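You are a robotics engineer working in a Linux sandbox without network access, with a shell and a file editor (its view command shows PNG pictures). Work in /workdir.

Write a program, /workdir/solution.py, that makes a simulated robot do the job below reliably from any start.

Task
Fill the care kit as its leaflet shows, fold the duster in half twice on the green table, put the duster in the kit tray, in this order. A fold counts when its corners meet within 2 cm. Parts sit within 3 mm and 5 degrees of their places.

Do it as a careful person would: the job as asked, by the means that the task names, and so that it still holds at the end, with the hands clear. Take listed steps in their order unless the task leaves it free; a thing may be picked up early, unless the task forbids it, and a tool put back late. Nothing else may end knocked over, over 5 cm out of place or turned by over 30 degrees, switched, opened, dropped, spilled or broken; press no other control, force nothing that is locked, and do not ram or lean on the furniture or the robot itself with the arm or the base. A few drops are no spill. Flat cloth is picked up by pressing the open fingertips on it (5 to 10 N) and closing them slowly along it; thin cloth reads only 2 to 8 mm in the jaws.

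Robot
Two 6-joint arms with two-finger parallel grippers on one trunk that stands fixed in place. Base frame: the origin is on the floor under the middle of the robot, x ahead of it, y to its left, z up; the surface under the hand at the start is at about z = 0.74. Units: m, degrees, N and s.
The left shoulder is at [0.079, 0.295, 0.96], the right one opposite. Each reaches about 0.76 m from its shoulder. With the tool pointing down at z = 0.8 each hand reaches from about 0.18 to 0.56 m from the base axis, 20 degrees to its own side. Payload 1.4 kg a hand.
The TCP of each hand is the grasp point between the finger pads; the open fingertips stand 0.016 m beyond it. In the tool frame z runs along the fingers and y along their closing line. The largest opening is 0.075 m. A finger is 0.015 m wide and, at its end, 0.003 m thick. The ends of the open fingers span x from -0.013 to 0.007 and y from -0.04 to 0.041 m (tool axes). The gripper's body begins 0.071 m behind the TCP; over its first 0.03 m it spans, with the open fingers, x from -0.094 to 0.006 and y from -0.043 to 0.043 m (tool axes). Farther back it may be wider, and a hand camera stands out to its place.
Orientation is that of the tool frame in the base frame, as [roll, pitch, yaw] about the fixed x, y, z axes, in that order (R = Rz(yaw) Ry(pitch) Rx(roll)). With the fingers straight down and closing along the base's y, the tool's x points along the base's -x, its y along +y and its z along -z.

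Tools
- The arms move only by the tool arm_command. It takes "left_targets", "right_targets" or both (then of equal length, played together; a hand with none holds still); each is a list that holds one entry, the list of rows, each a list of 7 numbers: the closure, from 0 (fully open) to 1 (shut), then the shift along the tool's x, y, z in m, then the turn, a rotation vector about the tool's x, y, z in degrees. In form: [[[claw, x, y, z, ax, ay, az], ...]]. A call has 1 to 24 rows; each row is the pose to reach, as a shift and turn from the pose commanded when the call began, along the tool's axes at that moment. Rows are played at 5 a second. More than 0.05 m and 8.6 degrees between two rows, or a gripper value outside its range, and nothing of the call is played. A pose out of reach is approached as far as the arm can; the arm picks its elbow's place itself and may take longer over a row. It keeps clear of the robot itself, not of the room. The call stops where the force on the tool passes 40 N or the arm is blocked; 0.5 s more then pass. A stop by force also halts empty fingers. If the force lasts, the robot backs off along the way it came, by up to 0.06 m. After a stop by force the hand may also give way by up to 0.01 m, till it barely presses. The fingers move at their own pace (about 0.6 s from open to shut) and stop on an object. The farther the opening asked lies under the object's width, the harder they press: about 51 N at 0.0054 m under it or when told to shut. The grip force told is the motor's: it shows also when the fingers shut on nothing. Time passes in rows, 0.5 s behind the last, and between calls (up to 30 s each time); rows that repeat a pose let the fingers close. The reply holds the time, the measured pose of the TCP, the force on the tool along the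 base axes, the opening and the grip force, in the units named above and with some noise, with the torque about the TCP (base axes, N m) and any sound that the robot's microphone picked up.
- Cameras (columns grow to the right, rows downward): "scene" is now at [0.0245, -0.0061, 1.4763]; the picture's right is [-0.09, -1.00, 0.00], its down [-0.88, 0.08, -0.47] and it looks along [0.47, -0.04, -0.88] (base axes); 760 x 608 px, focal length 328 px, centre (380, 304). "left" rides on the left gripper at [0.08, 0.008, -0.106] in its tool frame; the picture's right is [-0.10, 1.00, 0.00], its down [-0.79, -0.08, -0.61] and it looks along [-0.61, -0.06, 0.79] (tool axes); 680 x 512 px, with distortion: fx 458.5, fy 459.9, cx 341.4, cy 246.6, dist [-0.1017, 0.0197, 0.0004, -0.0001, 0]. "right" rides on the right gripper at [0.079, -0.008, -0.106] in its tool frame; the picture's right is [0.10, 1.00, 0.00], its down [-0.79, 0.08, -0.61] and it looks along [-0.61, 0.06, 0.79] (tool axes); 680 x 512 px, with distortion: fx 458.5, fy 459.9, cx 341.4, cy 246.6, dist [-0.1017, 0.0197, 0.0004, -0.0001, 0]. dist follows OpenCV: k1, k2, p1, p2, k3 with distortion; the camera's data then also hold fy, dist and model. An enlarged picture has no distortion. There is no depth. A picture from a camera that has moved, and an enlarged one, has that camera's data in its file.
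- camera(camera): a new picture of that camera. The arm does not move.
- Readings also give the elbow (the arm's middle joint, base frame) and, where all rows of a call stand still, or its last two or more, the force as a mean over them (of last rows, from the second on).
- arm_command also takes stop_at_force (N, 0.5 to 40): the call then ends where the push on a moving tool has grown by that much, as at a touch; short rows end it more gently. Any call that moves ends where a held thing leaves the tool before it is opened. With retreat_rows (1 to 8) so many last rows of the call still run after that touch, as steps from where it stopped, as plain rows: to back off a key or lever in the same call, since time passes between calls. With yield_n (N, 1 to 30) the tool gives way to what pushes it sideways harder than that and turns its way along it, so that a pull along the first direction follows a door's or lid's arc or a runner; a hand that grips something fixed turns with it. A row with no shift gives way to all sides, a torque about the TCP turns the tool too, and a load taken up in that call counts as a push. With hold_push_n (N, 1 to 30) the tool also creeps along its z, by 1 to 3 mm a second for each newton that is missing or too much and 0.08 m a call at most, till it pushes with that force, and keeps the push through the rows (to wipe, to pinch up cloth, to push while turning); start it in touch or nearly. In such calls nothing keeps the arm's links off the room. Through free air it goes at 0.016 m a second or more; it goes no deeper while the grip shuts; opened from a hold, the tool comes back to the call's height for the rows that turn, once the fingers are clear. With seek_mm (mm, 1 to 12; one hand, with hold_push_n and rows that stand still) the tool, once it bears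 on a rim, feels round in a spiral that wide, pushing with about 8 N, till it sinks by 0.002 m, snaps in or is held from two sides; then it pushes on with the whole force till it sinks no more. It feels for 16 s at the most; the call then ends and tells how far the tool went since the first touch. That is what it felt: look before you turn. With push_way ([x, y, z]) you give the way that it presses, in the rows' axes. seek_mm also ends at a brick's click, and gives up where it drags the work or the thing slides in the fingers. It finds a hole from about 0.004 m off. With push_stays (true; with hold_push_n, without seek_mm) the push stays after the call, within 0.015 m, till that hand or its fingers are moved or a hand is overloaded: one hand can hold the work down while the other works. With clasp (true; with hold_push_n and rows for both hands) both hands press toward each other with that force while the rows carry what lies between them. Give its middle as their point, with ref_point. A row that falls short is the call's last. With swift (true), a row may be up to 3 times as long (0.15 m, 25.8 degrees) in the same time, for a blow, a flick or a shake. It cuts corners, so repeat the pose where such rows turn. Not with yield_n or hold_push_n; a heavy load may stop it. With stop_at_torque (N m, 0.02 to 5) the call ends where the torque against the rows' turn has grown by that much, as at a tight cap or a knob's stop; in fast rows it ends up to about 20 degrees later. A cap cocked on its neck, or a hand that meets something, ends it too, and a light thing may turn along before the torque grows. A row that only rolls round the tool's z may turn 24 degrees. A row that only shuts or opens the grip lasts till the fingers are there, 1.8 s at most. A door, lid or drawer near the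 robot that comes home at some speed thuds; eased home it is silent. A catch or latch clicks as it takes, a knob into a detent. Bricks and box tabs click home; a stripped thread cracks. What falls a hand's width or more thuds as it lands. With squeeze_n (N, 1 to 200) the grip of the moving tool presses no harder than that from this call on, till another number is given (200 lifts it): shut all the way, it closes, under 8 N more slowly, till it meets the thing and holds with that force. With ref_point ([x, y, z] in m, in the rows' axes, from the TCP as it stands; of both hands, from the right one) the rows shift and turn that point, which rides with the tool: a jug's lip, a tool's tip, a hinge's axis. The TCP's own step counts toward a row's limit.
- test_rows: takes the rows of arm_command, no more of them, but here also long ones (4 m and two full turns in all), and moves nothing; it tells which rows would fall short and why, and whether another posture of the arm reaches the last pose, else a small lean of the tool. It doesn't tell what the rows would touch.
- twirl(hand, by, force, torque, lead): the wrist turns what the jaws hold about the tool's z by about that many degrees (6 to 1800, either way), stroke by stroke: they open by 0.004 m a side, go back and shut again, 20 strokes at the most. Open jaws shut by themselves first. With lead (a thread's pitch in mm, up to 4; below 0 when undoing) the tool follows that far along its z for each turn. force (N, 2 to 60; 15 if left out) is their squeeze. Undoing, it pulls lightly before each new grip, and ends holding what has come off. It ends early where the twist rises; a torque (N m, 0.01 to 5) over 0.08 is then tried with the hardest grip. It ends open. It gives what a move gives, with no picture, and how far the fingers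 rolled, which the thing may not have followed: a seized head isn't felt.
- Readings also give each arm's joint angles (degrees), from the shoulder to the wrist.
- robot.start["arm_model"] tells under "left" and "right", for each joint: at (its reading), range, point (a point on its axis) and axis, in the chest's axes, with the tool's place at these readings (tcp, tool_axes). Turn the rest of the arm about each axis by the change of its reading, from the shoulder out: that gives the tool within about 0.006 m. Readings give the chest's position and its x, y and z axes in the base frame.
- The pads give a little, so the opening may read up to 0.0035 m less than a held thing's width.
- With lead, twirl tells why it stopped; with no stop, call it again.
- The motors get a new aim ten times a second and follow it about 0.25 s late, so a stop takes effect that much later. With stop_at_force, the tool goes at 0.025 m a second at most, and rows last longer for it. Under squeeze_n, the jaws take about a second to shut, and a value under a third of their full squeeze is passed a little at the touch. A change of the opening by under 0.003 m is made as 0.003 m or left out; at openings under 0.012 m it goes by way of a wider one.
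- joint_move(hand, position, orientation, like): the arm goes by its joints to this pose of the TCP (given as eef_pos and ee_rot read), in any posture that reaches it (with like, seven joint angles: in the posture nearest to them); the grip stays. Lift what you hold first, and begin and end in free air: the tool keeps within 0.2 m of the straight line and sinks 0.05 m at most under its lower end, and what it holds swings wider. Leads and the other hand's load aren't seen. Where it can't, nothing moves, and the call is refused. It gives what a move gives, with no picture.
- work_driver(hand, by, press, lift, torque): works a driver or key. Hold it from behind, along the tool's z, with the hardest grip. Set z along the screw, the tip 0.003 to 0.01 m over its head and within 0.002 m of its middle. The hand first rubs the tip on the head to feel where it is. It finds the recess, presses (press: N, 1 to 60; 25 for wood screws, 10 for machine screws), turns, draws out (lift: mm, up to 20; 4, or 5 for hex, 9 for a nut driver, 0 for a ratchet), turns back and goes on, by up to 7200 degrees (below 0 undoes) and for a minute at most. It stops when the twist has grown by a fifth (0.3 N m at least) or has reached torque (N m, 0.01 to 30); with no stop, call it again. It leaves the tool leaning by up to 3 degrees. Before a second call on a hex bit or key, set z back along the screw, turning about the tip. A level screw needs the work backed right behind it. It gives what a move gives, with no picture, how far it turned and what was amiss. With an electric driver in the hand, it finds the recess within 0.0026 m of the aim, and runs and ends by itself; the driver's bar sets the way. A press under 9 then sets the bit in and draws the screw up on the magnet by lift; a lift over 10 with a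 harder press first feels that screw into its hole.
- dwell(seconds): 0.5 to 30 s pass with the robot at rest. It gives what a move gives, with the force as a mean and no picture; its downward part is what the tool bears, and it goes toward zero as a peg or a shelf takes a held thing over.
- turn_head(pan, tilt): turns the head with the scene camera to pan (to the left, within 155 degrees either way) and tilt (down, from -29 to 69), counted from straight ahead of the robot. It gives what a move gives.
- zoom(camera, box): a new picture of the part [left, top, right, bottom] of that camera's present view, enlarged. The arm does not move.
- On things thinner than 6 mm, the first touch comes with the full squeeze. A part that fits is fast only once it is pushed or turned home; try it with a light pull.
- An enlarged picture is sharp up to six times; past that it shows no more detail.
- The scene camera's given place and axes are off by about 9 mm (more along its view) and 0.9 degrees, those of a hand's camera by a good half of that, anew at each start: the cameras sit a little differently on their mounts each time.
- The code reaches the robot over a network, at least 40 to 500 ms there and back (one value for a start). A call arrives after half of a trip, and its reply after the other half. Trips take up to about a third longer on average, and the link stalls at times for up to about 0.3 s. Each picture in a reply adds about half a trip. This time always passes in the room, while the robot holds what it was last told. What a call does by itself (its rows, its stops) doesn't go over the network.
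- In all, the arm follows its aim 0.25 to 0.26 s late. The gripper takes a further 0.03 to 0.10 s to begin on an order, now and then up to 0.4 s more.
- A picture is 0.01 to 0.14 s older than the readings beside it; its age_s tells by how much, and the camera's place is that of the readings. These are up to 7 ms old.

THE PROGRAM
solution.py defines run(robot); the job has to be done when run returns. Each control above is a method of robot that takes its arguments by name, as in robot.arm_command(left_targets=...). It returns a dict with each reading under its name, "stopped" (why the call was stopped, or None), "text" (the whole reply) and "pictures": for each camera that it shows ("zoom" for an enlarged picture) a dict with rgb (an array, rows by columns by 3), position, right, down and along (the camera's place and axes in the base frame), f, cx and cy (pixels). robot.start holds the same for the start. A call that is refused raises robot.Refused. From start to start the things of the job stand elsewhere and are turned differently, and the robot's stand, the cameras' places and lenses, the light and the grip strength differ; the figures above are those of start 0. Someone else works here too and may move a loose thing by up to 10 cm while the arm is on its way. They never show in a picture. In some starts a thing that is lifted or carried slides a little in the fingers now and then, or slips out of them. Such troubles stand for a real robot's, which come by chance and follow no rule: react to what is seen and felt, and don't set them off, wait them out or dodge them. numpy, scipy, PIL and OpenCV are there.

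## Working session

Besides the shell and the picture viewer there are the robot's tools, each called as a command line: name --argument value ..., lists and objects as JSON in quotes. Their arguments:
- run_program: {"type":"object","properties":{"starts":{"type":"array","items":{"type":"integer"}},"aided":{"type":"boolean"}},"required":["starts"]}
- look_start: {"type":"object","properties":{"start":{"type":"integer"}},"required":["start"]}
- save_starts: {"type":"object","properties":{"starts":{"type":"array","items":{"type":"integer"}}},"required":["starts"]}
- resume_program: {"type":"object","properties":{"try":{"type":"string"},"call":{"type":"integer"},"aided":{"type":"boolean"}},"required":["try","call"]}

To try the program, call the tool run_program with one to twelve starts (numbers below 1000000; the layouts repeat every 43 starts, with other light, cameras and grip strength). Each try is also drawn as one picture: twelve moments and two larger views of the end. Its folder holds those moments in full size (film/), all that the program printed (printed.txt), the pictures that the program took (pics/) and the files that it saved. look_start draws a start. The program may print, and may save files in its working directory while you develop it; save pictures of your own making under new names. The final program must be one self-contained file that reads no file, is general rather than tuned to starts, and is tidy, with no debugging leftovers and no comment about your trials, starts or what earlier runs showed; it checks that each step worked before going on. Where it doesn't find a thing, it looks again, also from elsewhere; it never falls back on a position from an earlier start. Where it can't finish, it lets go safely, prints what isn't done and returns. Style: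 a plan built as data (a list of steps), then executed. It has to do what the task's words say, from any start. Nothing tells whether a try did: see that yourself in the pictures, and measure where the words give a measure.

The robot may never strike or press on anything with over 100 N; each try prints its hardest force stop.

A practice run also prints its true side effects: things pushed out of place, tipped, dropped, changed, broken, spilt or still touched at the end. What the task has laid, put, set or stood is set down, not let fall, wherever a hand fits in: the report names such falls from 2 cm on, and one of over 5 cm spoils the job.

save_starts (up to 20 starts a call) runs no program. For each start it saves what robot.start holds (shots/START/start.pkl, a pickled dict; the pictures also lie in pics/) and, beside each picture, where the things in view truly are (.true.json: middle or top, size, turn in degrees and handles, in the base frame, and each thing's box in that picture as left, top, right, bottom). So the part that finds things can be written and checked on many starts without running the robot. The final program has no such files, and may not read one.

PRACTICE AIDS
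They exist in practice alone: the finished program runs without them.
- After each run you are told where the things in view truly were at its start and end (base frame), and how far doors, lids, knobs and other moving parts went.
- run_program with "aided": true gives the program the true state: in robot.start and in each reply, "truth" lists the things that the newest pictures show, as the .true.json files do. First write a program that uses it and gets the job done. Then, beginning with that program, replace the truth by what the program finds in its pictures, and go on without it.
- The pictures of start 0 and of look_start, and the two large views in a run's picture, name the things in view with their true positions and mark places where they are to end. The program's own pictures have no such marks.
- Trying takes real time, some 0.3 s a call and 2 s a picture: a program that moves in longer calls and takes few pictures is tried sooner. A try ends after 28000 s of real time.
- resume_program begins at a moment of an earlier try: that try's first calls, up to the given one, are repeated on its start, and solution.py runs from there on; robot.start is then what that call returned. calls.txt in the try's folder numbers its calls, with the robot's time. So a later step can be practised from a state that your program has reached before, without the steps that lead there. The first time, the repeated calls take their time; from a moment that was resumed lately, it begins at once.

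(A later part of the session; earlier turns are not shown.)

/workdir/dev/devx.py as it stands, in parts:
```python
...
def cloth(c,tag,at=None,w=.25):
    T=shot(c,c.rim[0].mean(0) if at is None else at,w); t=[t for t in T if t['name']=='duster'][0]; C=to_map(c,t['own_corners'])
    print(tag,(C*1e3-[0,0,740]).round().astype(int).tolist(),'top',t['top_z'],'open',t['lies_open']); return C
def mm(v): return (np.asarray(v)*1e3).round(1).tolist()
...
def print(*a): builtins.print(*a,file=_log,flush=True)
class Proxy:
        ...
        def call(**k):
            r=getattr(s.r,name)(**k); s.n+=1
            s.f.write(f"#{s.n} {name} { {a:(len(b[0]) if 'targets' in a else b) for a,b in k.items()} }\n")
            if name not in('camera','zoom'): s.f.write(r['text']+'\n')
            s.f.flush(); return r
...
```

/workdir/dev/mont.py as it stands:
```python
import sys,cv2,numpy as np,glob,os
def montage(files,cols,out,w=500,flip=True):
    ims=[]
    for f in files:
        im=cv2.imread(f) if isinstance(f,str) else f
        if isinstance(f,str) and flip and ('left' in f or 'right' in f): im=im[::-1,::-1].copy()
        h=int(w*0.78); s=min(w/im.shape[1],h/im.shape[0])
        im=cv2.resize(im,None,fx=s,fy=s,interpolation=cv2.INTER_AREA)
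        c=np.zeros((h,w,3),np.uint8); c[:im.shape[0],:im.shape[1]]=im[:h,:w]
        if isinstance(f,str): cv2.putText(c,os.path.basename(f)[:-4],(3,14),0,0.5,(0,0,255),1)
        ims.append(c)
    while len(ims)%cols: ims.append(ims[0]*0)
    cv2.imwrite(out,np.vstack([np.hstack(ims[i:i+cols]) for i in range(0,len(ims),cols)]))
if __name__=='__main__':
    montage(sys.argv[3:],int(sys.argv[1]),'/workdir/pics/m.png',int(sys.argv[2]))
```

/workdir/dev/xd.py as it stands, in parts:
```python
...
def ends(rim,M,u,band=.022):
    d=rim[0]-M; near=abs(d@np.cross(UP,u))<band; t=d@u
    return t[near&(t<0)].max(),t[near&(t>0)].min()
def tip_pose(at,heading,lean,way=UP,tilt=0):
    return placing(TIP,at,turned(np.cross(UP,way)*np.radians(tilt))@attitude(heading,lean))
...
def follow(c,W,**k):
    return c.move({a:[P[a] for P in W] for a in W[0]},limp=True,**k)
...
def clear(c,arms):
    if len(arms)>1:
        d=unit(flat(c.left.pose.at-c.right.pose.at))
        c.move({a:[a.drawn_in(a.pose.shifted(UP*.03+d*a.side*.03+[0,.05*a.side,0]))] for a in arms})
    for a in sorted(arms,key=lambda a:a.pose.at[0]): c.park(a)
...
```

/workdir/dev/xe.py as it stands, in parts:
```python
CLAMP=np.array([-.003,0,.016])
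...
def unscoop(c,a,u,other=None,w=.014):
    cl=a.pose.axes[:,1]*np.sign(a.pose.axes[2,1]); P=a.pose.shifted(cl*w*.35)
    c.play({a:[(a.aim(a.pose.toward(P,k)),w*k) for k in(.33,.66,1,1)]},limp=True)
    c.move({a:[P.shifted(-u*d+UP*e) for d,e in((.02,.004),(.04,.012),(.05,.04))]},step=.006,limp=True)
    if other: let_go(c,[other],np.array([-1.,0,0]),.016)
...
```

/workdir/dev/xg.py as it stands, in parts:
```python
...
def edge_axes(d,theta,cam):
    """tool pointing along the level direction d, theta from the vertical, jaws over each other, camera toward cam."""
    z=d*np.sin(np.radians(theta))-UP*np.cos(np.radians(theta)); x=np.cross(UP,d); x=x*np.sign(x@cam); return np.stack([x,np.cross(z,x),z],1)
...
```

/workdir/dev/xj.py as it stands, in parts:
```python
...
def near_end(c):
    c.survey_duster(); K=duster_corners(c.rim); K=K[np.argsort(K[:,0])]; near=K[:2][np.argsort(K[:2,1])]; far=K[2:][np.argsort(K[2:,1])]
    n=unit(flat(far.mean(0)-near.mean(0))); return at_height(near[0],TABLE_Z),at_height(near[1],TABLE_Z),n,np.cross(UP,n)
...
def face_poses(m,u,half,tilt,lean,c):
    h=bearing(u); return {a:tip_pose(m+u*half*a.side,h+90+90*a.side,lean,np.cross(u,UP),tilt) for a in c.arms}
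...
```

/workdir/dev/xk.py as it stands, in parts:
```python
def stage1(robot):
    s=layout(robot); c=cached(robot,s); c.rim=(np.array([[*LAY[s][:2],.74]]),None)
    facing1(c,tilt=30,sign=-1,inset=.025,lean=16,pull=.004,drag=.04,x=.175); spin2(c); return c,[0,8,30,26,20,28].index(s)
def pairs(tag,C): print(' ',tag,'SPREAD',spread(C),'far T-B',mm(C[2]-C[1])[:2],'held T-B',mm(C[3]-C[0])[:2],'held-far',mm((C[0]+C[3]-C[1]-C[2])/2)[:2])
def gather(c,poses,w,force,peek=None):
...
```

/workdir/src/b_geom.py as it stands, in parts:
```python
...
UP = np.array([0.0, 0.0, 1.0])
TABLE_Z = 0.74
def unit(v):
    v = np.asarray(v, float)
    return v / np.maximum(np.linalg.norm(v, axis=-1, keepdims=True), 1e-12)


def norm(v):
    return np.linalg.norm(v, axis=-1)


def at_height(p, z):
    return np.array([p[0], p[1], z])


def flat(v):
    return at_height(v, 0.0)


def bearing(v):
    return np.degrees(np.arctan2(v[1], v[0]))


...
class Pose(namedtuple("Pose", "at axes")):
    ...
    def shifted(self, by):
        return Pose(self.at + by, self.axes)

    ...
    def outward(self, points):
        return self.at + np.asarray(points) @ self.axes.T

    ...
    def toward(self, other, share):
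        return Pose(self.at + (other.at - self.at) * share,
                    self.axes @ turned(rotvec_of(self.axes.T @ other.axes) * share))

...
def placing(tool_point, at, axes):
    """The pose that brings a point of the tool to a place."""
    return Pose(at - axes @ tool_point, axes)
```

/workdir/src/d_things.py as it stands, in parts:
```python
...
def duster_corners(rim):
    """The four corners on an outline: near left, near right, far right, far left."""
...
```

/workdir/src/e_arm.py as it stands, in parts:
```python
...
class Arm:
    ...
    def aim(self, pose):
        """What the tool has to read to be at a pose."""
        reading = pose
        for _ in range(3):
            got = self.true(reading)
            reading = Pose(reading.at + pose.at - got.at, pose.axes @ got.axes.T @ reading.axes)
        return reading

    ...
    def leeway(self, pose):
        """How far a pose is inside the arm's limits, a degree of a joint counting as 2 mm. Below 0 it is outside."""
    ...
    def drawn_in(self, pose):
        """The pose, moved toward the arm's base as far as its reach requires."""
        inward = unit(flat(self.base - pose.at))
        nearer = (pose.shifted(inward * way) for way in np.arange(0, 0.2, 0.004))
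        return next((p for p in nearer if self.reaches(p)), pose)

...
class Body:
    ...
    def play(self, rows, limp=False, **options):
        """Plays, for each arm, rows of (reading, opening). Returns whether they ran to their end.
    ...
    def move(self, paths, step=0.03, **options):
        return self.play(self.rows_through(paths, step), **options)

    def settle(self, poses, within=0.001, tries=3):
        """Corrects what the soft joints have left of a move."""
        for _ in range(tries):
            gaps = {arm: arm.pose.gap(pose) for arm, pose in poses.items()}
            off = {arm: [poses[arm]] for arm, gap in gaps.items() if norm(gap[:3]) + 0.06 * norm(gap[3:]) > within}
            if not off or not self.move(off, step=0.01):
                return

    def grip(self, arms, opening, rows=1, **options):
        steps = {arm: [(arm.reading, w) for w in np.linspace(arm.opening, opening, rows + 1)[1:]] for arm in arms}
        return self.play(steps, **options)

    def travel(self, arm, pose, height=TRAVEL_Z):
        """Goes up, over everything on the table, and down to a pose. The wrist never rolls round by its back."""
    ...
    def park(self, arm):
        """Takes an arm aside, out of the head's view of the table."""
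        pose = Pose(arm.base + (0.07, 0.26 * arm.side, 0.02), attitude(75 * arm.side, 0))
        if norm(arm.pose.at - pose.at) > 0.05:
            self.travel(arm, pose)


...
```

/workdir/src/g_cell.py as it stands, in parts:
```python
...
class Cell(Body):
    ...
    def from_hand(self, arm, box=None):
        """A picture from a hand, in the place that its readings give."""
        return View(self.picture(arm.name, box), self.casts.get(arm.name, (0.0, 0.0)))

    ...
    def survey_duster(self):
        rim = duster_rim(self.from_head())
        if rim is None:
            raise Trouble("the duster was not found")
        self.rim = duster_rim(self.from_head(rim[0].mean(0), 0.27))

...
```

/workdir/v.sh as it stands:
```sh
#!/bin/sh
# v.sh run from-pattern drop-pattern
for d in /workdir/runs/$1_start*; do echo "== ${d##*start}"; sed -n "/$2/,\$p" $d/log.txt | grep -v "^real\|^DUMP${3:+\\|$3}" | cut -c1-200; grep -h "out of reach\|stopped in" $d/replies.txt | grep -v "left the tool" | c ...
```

```bash
cd /workdir && ./v.sh 035 'VAR' '^over\|^laid\|^open\|^fold2\|room'; f(){ ls runs/035_start$1/pics/*.png | tail -10 | sed -n '1p;3p;5p;9p;10p'; }; python3 dev/mont.py 5 380 $(f 0) $(f 8) $(f 30) $(f 26) $(f 20) $(f 28)
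```

```text
== 0
VAR {}
turned [[255, 89, 1], [572, 68, 1], [575, 70, 2], [259, 84, 2]] top 0.756 open 0.52
 outline-truth [0.5, 1.1, -1.0]
 pressed [[2.4, 9.0, -0.6], [3.3, -7.4, 0.7]] shut [[3.9, 16.4, -1.7], [6.2, -13.5, 0.4]] [0.0018, 0.002]
pinched [[264, 71, 0], [566, 64, 1], [559, 73, 1], [274, 66, 1]] top 0.763 open 0.47
 gath [9.3, -5.7, -16.2, 16.3]
  over SPREAD 222.9 far T-B [-12.5, 26.8] held T-B [76.8, 129.3] held-far [-108.9, -94.4]
 aim [110.9, 24.7, 0.0]
 tilt 30
  laid SPREAD 216.7 far T-B [-10.5, 26.8] held T-B [100.5, 148.7] held-far [-97.2, -75.7]
  open SPREAD 220.0 far T-B [-7.5, 27.9] held T-B [103.5, 147.8] held-far [-110.4, -64.9]
  END SPREAD 220.0 far T-B [-7.5, 27.9] held T-B [103.5, 147.8] held-far [-110.4, -64.9]
== 20
VAR {'a0': -0.002, 'w': 0.046}
turned [[255, 86, 1], [573, 61, 1], [577, 63, 2], [260, 83, 2]] top 0.756 open 0.52
 outline-truth [0.0, 0.9, -1.0]
 pressed [[3.3, 9.8, 0.7], [7.1, -8.7, 0.8]] shut [[8.1, 16.6, -0.2], [14.7, -13.2, -0.1]] [0.0025, 0.0101]
pinched [[280, 73, 5], [566, 52, 1], [570, 53, 2], [289, 64, 24]] top 0.768 open 0.44
 gath [25.8, -6.4, -6.3, 30.2]
  over SPREAD 132.8 far T-B [4.0, 1.0] held T-B [17.0, -5.1] held-far [-80.5, 11.4]
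 aim [123.2, -16.5, 0.0]
 tilt 30
  laid SPREAD 46.0 far T-B [4.0, 1.0] held T-B [23.0, -1.1] held-far [-32.5, 1.1]
  open SPREAD 39.5 far T-B [4.0, 1.0] held T-B [28.9, -12.1] held-far [-13.5, 3.6]
  END SPREAD 43.2 far T-B [4.0, 1.0] held T-B [42.0, -10.2] held-far [0.0, 5.5]
== 26
VAR {'w': 0.04}
turned [[264, 88, 1], [582, 69, 1], [587, 69, 2], [267, 84, 2]] top 0.756 open 0.52
 outline-truth [0.7, 0.3, -1.0]
 pressed [[1.9, 8.9, -0.1], [2.4, -6.6, -0.2]] shut [[7.0, 19.8, -0.9], [5.8, -16.2, -1.1]] [0.0018, 0.002]
pinched [[278, 69, 0], [572, 63, 1], [575, 63, 2], [290, 63, 1]] top 0.769 open 0.45
 gath [15.4, -9.5, -11.5, 24.6]
  over SPREAD 234.1 far T-B [3.0, 1.0] held T-B [81.0, 180.9] held-far [-121.2, -76.8]
 aim [118.0, -9.0, 0.0]
 tilt 26
  laid SPREAD 235.6 far T-B [3.0, 1.0] held T-B [131.2, 168.4] held-far [-102.1, -79.1]
  open SPREAD 236.2 far T-B [3.0, 1.0] held T-B [151.1, 178.6] held-far [-92.2, -75.0]
  END SPREAD 236.2 far T-B [3.0, 1.0] held T-B [151.1, 178.6] held-far [-92.2, -75.0]
== 28
VAR {'a0': 0.008, 'w': 0.03, 'force': 18}
turned [[259, 84, 1], [580, 66, 1], [585, 68, 2], [265, 79, 2]] top 0.756 open 0.52
 outline-truth [0.8, 0.7, -1.0]
 pressed [[2.0, 7.9, -0.0], [3.5, -8.9, 0.5]] shut [[5.0, 16.7, -1.1], [7.7, -18.2, -0.4]] [0.0053, 0.0018]
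pinched [[268, 63, 0], [568, 53, 1], [569, 56, 1], [281, 56, 1]] top 0.766 open 0.44
 gath [10.0, -11.4, -15.4, 17.1]
  over SPREAD 215.9 far T-B [-3.0, 3.0] held T-B [55.3, 165.9] held-far [-112.1, -81.3]
 aim [122.9, 1.9, 0.0]
 tilt 30
  laid SPREAD 219.9 far T-B [-3.0, 3.0] held T-B [107.3, 171.8] held-far [-91.1, -79.4]
  open SPREAD 227.1 far T-B [-3.0, 3.0] held T-B [114.3, 170.8] held-far [-99.6, -78.8]
  END SPREAD 227.1 far T-B [-3.0, 3.0] held T-B [101.3, 168.8] held-far [-106.1, -79.8]
== 30
VAR {'a0': -0.004, 'w': 0.04, 'force': 18}
turned [[235, 64, 1], [553, 69, 1], [568, 67, 1], [254, 86, 1]] top 0.771 open 0.51
 outline-truth [21.2, 23.5, -1.0]
 pressed [[-10.4, -14.8, 2.9], [-4.0, 12.4, 5.5]] shut [[-5.4, -12.9, 0.2], [2.3, 12.2, 4.5]] [0.0019, 0.0009]
pinched [[240, 59, 1], [550, 69, 1], [565, 68, 1], [255, 73, 22]] top 0.764 open 0.5
 gath [4.4, -3.0, -3.1, 2.1]
  over SPREAD 222.3 far T-B [14.0, 0.1] held T-B [56.0, 165.3] held-far [-106.0, -89.2]
 aim [148.6, 0.4, 0.0]
 tilt 30
  laid SPREAD 221.2 far T-B [15.0, 0.1] held T-B [112.0, 155.7] held-far [-77.4, -92.0]
  open SPREAD 221.5 far T-B [15.0, -0.9] held T-B [129.1, 149.8] held-far [-81.0, -85.5]
  END SPREAD 221.5 far T-B [15.0, -0.9] held T-B [129.1, 149.8] held-far [-81.0, -85.5]
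stopped in row 3 (right hand): the force on the tool passed its limit at 44 N (the readings are from after the stop) (hand on the 
stopped in row 4 (right hand): the force on the tool passed its limit at 41 N (the readings are from after the stop) (hand on the 
== 8
VAR {'a0': -0.001, 'w': 0.038}
turned [[252, 86, 1], [570, 66, 1], [574, 67, 2], [257, 82, 2]] top 0.756 open 0.52
 outline-truth [1.0, 0.4, -1.0]
 pressed [[2.7, 8.3, -0.3], [4.9, -9.6, 1.1]] shut [[4.6, 15.7, -1.0], [10.7, -15.6, -0.4]] [0.0051, 0.0024]
pinched [[283, 67, 1], [562, 61, 1], [566, 62, 2], [282, 62, 7]] top 0.764 open 0.47
 gath [32.0, -7.7, -7.7, 26.0]
  over SPREAD 117.8 far T-B [-2.0, 5.0] held T-B [2.0, -6.0] held-far [-71.0, -1.1]
 aim [117.4, 2.9, 0.0]
 tilt 30
  laid SPREAD 33.5 far T-B [-3.0, 4.0] held T-B [3.0, -6.0] held-far [-28.0, 5.1]
  open SPREAD 57.0 far T-B [-3.0, 5.0] held T-B [8.9, -15.0] held-far [-45.9, 13.2]
  END SPREAD 56.0 far T-B [-2.0, 5.0] held T-B [-0.1, -14.0] held-far [-49.9, 13.8]
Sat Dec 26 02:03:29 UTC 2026
```

View /workdir/pics/m.png

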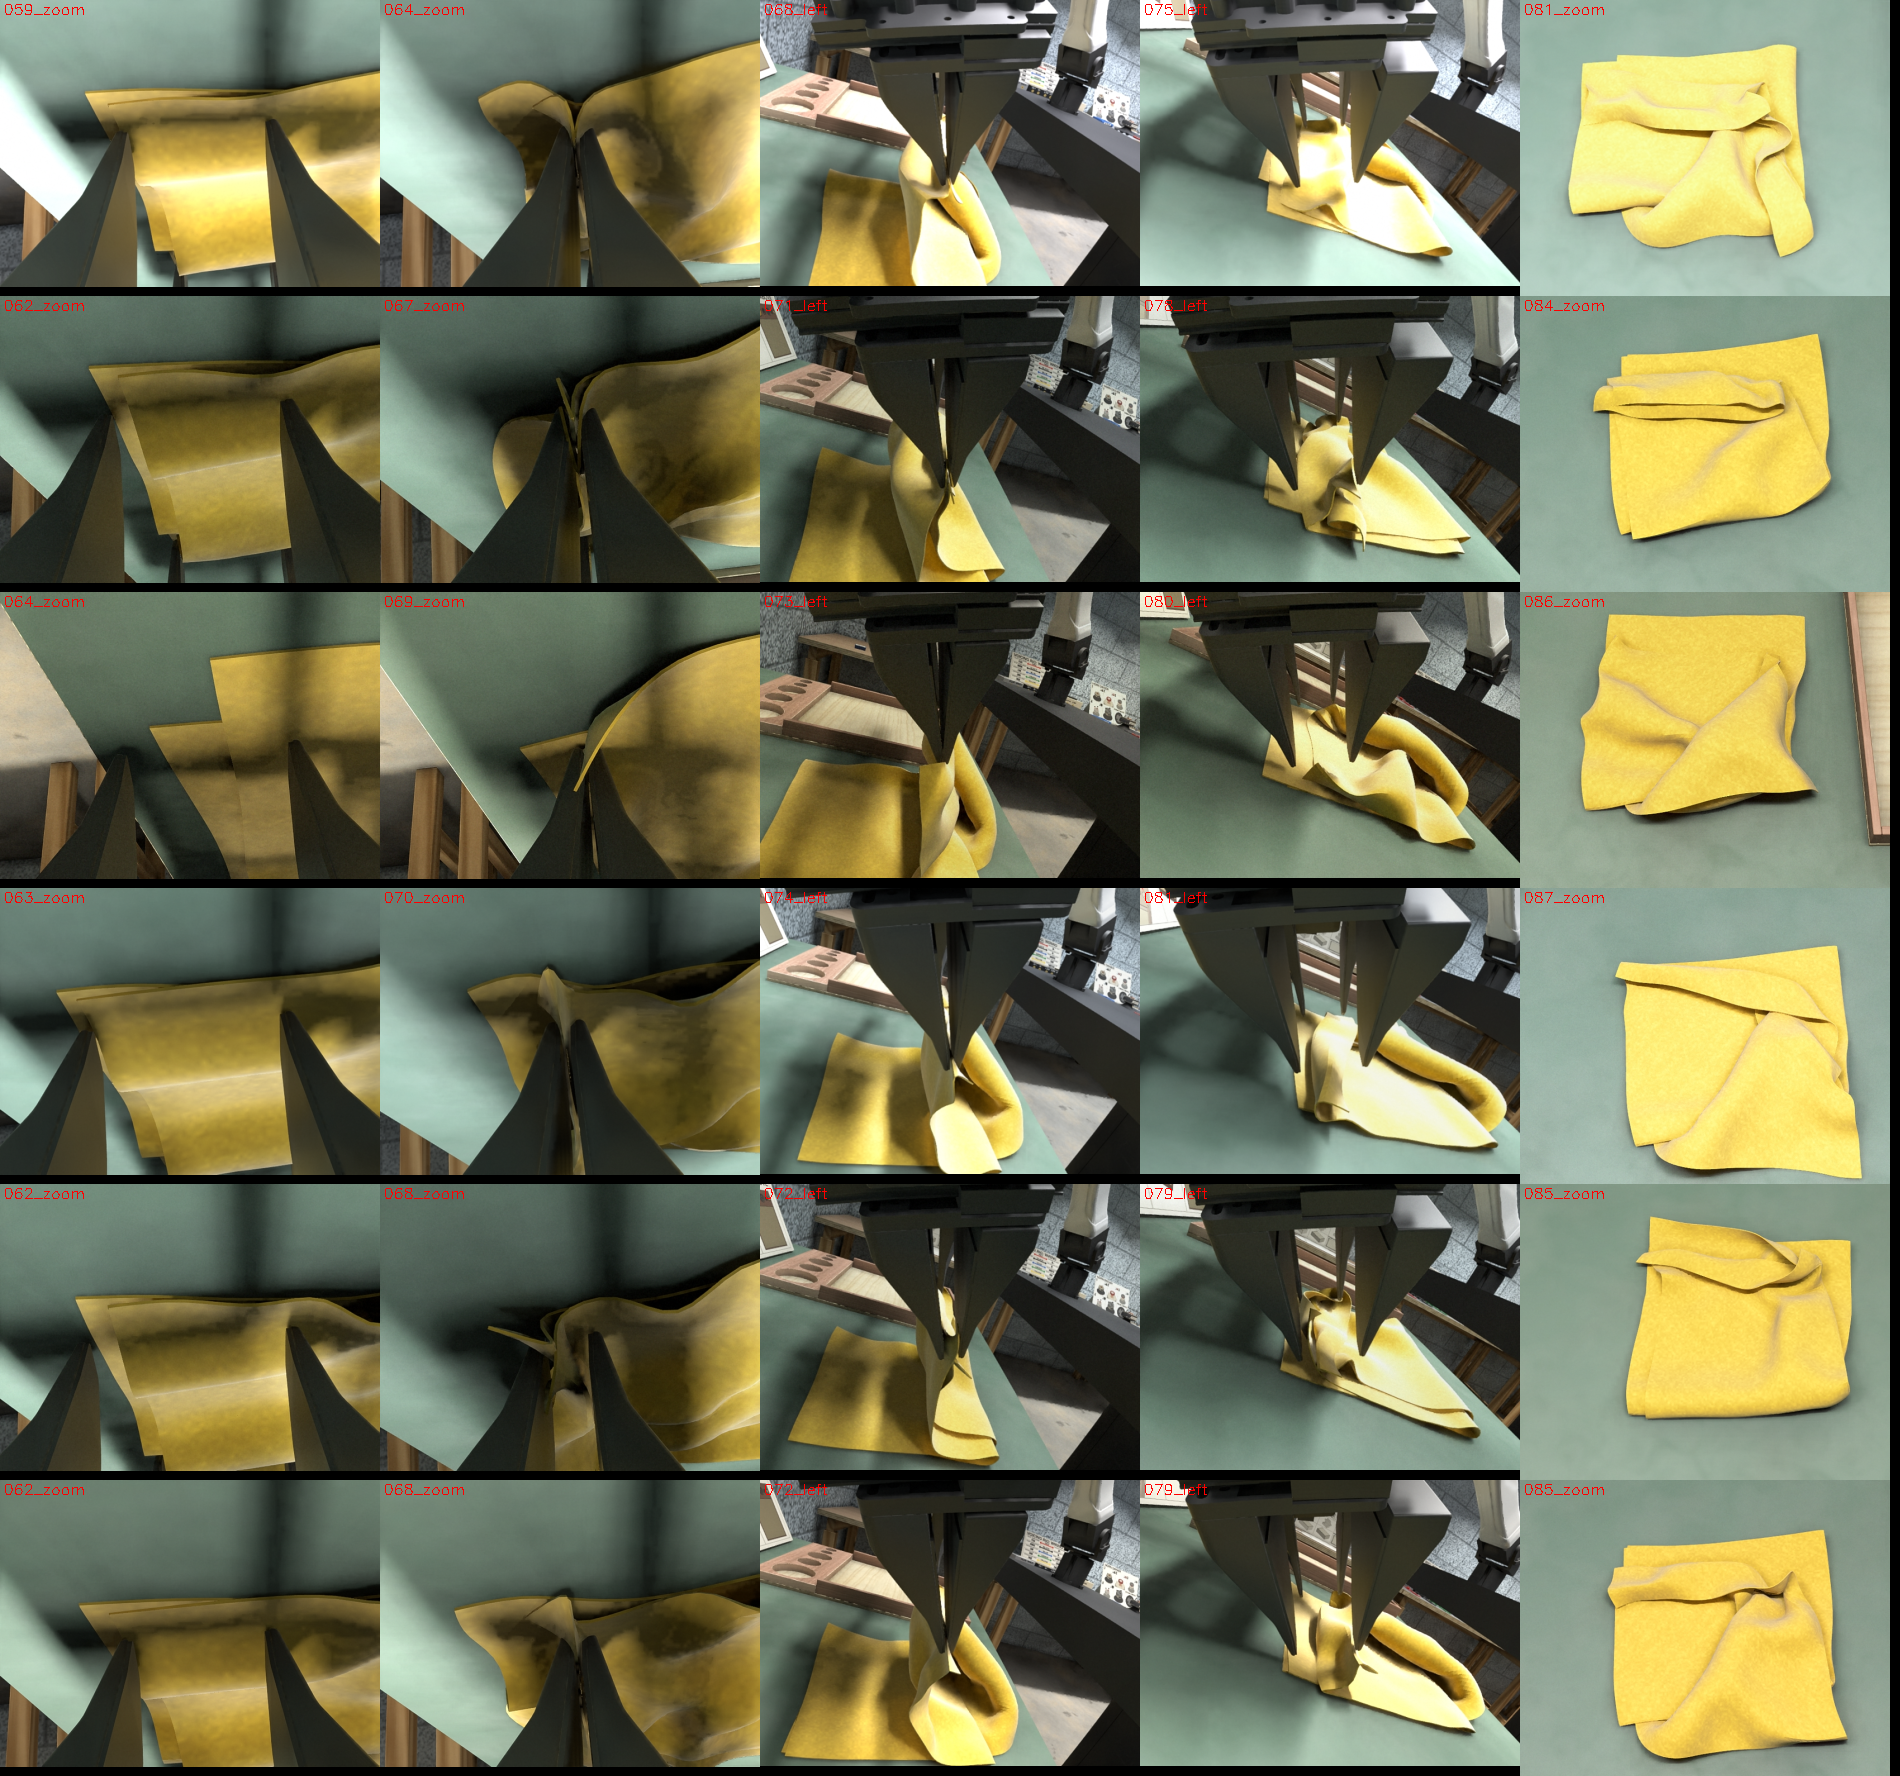

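```bash
cd /workdir
cat > dev/xl.py <<'E'
def flip(c,a0=-.002,w=.039,force=13,ia=.013,ic=.017,lean=28,pull=.008,tilt=25,grip=.032,zl=.008,sweep='shovel',zs=.005,ws=.03,ts=-35):
    R,Lf=c.right,c.left; Cl,O,n,u=near_end(c); C=cloth(c,'turned'); h=bearing(u); O=at_height(C[0],TABLE_Z); d=a0+w/2
    got=gather(c,{R:tip_pose(Cl+n*(d-.002)+u*ic,h,lean),Lf:tip_pose(O+n*(d-.003)-u*ia,h+180,lean)},w,force,Lf)
    M=at_height((got[R]+got[Lf])/2,TABLE_Z); half=norm(flat(got[R]-got[Lf]))/2+pull
    D=cloth(c,'pinched',M+n*.1,.22); print(' gath',mm((D-C)@n)); c.from_hand(Lf,(200,90,480,300)); side=(D[[0,3]].mean(0)-got[Lf])@u
    def P(x,z,t,o=np.zeros(3)):
        return next((Q for Q in (face_poses(M+n*x+UP*z+o,u,half,t-k,lean,c) for k in range(0,50,4)) if min(a.leeway(p) for a,p in Q.items())>.012))
    W=[P(0,.03,-5),P(-.01,.10,-15),P(-.01,.18,-5),P(.03,.15,5),P(.08,.10,20)]
    follow(c,W,step=.015); D=cloth(c,'over',M+n*.1,.18); pairs('over',D)
    o=flat(D[[1,2]].mean(0)-(M+u*(half+side)))-n*(grip-.004); print(' aim',mm(o),'side',mm(side))
    W=[P(-.012,.04,tilt,o),P(0,zl,tilt,o)]
    follow(c,W,step=.008); pairs('laid',cloth(c,'laid',M+n*.1,.15))
    def low(x,t,w): # near fingertip at height zs
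        return P(x+w/2*np.cos(np.radians(t)),zs-w/2*np.sin(np.radians(t)),t,o)
    if sweep=='direct':
        c.play({a:[(a.aim(W[-1][a].toward(low(0,ts,ws)[a],k)),ws*k) for k in (.2,.4,.6,.8,1,1)] for a in c.arms},limp=True)
    else:
        c.play({a:[(a.aim(p.shifted(n*.016*k+UP*.012*k)),.032*k) for k in (.2,.4,.6,.8,1)] for a,p in W[-1].items()},limp=True)
        follow(c,[P(.02,.05,tilt*.5,o)],step=.01); c.grip(c.arms,ws); pairs('open',cloth(c,'open',M+n*.1,.15))
        S=low(-.038,ts,ws); follow(c,[{a:p.shifted(UP*.035) for a,p in S.items()},S],step=.015); c.settle(S,tries=2)
    c.from_hand(Lf,(130,60,550,376)); follow(c,[low(.012,ts,ws)],step=.007); c.from_hand(Lf,(130,60,550,376)); follow(c,[low(.045,ts,ws)],step=.007); c.from_hand(Lf,(130,60,550,376))
    c.move({a:[a.drawn_in(a.pose.shifted(UP*.05))] for a in c.arms},step=.02,limp=True)
    clear(c,c.arms); C=cloth(c,'fold2',M+n*.09,.14); pairs('END',C); return C
def carry4(c,pin=False,theta=45,w=.05,reach=.024,frac=.5,gap=0.):
    R,Lf=c.right,c.left; c.survey_duster(); K=duster_corners(c.rim); mid=at_height(K.mean(0),TABLE_Z); e=unit(flat(K[2]-K[1])); u=np.cross(UP,e); C=cloth(c,'before',mid,.14)
    E=at_height(K[1]+(K[2]-K[1])*frac,TABLE_Z); t0,t1=ends(c.rim,E+u*.08,u); E=E+u*(.08+t0)
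    if pin:
        c.grip([Lf],0); Q=tip_pose(E+u*.115,-90,35); c.travel(Lf,Q.shifted(UP*.03),height=.84); c.move({Lf:[Q.shifted(UP*.008)]},step=.01); c.grip([Lf],0,6,hold_push_n=3,push_way=(Lf.reading.axes.T@-UP).tolist())
    c.grip([R],w); th=np.radians(theta); A=edge_axes(u,theta,-XX)
    P=placing(CLAMP,at_height(E+u*(reach+w/2*np.cos(th)),TABLE_Z+gap+(w/2+.0035)*np.sin(th)),A); out=P.shifted(-u*(reach+.012))
    c.travel(R,out.shifted(UP*.035),height=.84); c.move({R:[out.shifted(UP*.003)]},step=.02); c.settle({R:out},tries=2); c.from_hand(R,(130,60,550,376))
    c.move({R:[P,P]},step=.006); print(' in',mm(R.pose.at-P.at),c.stopped and c.stopped[:40]); c.from_hand(R,(130,60,550,376))
    G=placing(CLAMP,at_height(E+u*(reach+.002),TABLE_Z+.006),A); c.play({R:[(R.aim(P.toward(G,k)),w*(1-k)) for k in np.linspace(0,1,9)[1:]]+[(R.aim(G),0)]*2},limp=True)
    if pin: c.move({Lf:[Lf.pose.shifted(UP*.04)]},step=.01); c.park(Lf)
    D=cloth(c,'scooped',mid,.14); print(' w',R.width,'moved',mm((D-C).mean(0))[:2]); pairs('scooped',D); c.from_hand(R,(130,60,550,376))
    tray=np.array([c.table[0]-.146,c.table[1]-.266,.745]); here=G.outward(CLAMP); L=.155-reach; end=tray+[0,-.078+reach,.008]; H=.766+L+.02
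    pose=lambda p,t:placing(CLAMP,p,edge_axes(Y,t,-XX)); top=at_height(end+Y*(L+.015),H)
    W=[pose(at_height(here+Y*.015,.785),40),pose(at_height(here+Y*.06,.84),20),pose(at_height(here+Y*.09,H),5),pose(top,5)]
    V=[pose(at_height(top,.745+L+.004),8),pose(at_height(end+Y*(L*.5+.012),.745+L*.5),25),pose(end+Y*.015+UP*.006,38),pose(end,40)]
    print(' room',[round(R.leeway(p)*1e3) for p in W+V]); c.move({R:W},step=.012,limp=True); c.call('dwell',seconds=.5); D=cloth(c,'hang',tray+Y*.08+UP*.1,.18); print(' hang',mm(D-D.mean(0)))
    c.move({R:V},step=.008,limp=True); pairs('put',cloth(c,'put',tray,.16))
    unscoop(c,R,Y,w=.03); c.park(R); C=cloth(c,'final',tray,.16); pairs('TRAY',C)
E
cat > dev/x23.py <<'E'
def experiment(robot):
    c,i=stage1(robot)
    J,K=[(dict(),dict()),(dict(ts=0,ws=0,zs=.006),dict(pin=True)),(dict(zs=.009),dict(pin=True,reach=.035,theta=48)),(dict(sweep='direct',ts=0),dict(reach=.035)),(dict(sweep='direct',ts=15,zs=.008),dict(pin=True,gap=-.001)),(dict(zs=.003,ts=-45),dict(gap=-.001,theta=48))][i]; print('VAR',J,K)
    flip(c,**J); carry4(c,**K)
E
./mk.sh dev/xd.py dev/xe.py dev/xf.py dev/xg.py dev/xj.py dev/xk.py dev/xl.py dev/x23.py; grep -n -B2 -A6 "passed its limit" runs/035_start30/replies.txt | cut -c1-260 | head -24
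```

```text
925-head pan, tilt: [0.0, 53.9]
926-stops so far: 1, the hardest at 44 N
927:stopped in row 3 (right hand): the force on the tool passed its limit at 44 N (the readings are from after the stop) (hand on the other arm); the commanded pose is now the measured one
928-#50 zoom {'camera': 'left', 'box': [200, 90, 480, 300]}
929-#51 arm_command {'right_targets': 12, 'left_targets': 12, 'hold_push_n': 18, 'push_way': [0.498152952286548, -0.02117213848450525, 0.865264003532433]}
930-t: 106.2
931-left_eef_pos: [0.252, 0.0484, 0.768]
932-left_ee_rot: [-179.6, 31.4, 88.2]
933-left_ft_force: [1.2, 4.2, 7.6]
--
953-head pan, tilt: [0.0, 53.9]
954-stops so far: 2, the hardest at 44 N
955:stopped in row 4 (right hand): the force on the tool passed its limit at 41 N (the readings are from after the stop) (hand on the other arm); the commanded pose is now the measured one
956-#52 arm_command {'right_targets': 2, 'left_targets': 2}
957-t: 108.0
958-left_eef_pos: [0.2523, 0.0488, 0.7677]
959-left_ee_rot: [179.9, 31.3, 87.8]
960-left_ft_force: [-0.5, 5.8, 12.4]
961-left_mean force: [0.51, 4.58, 10.77]
```

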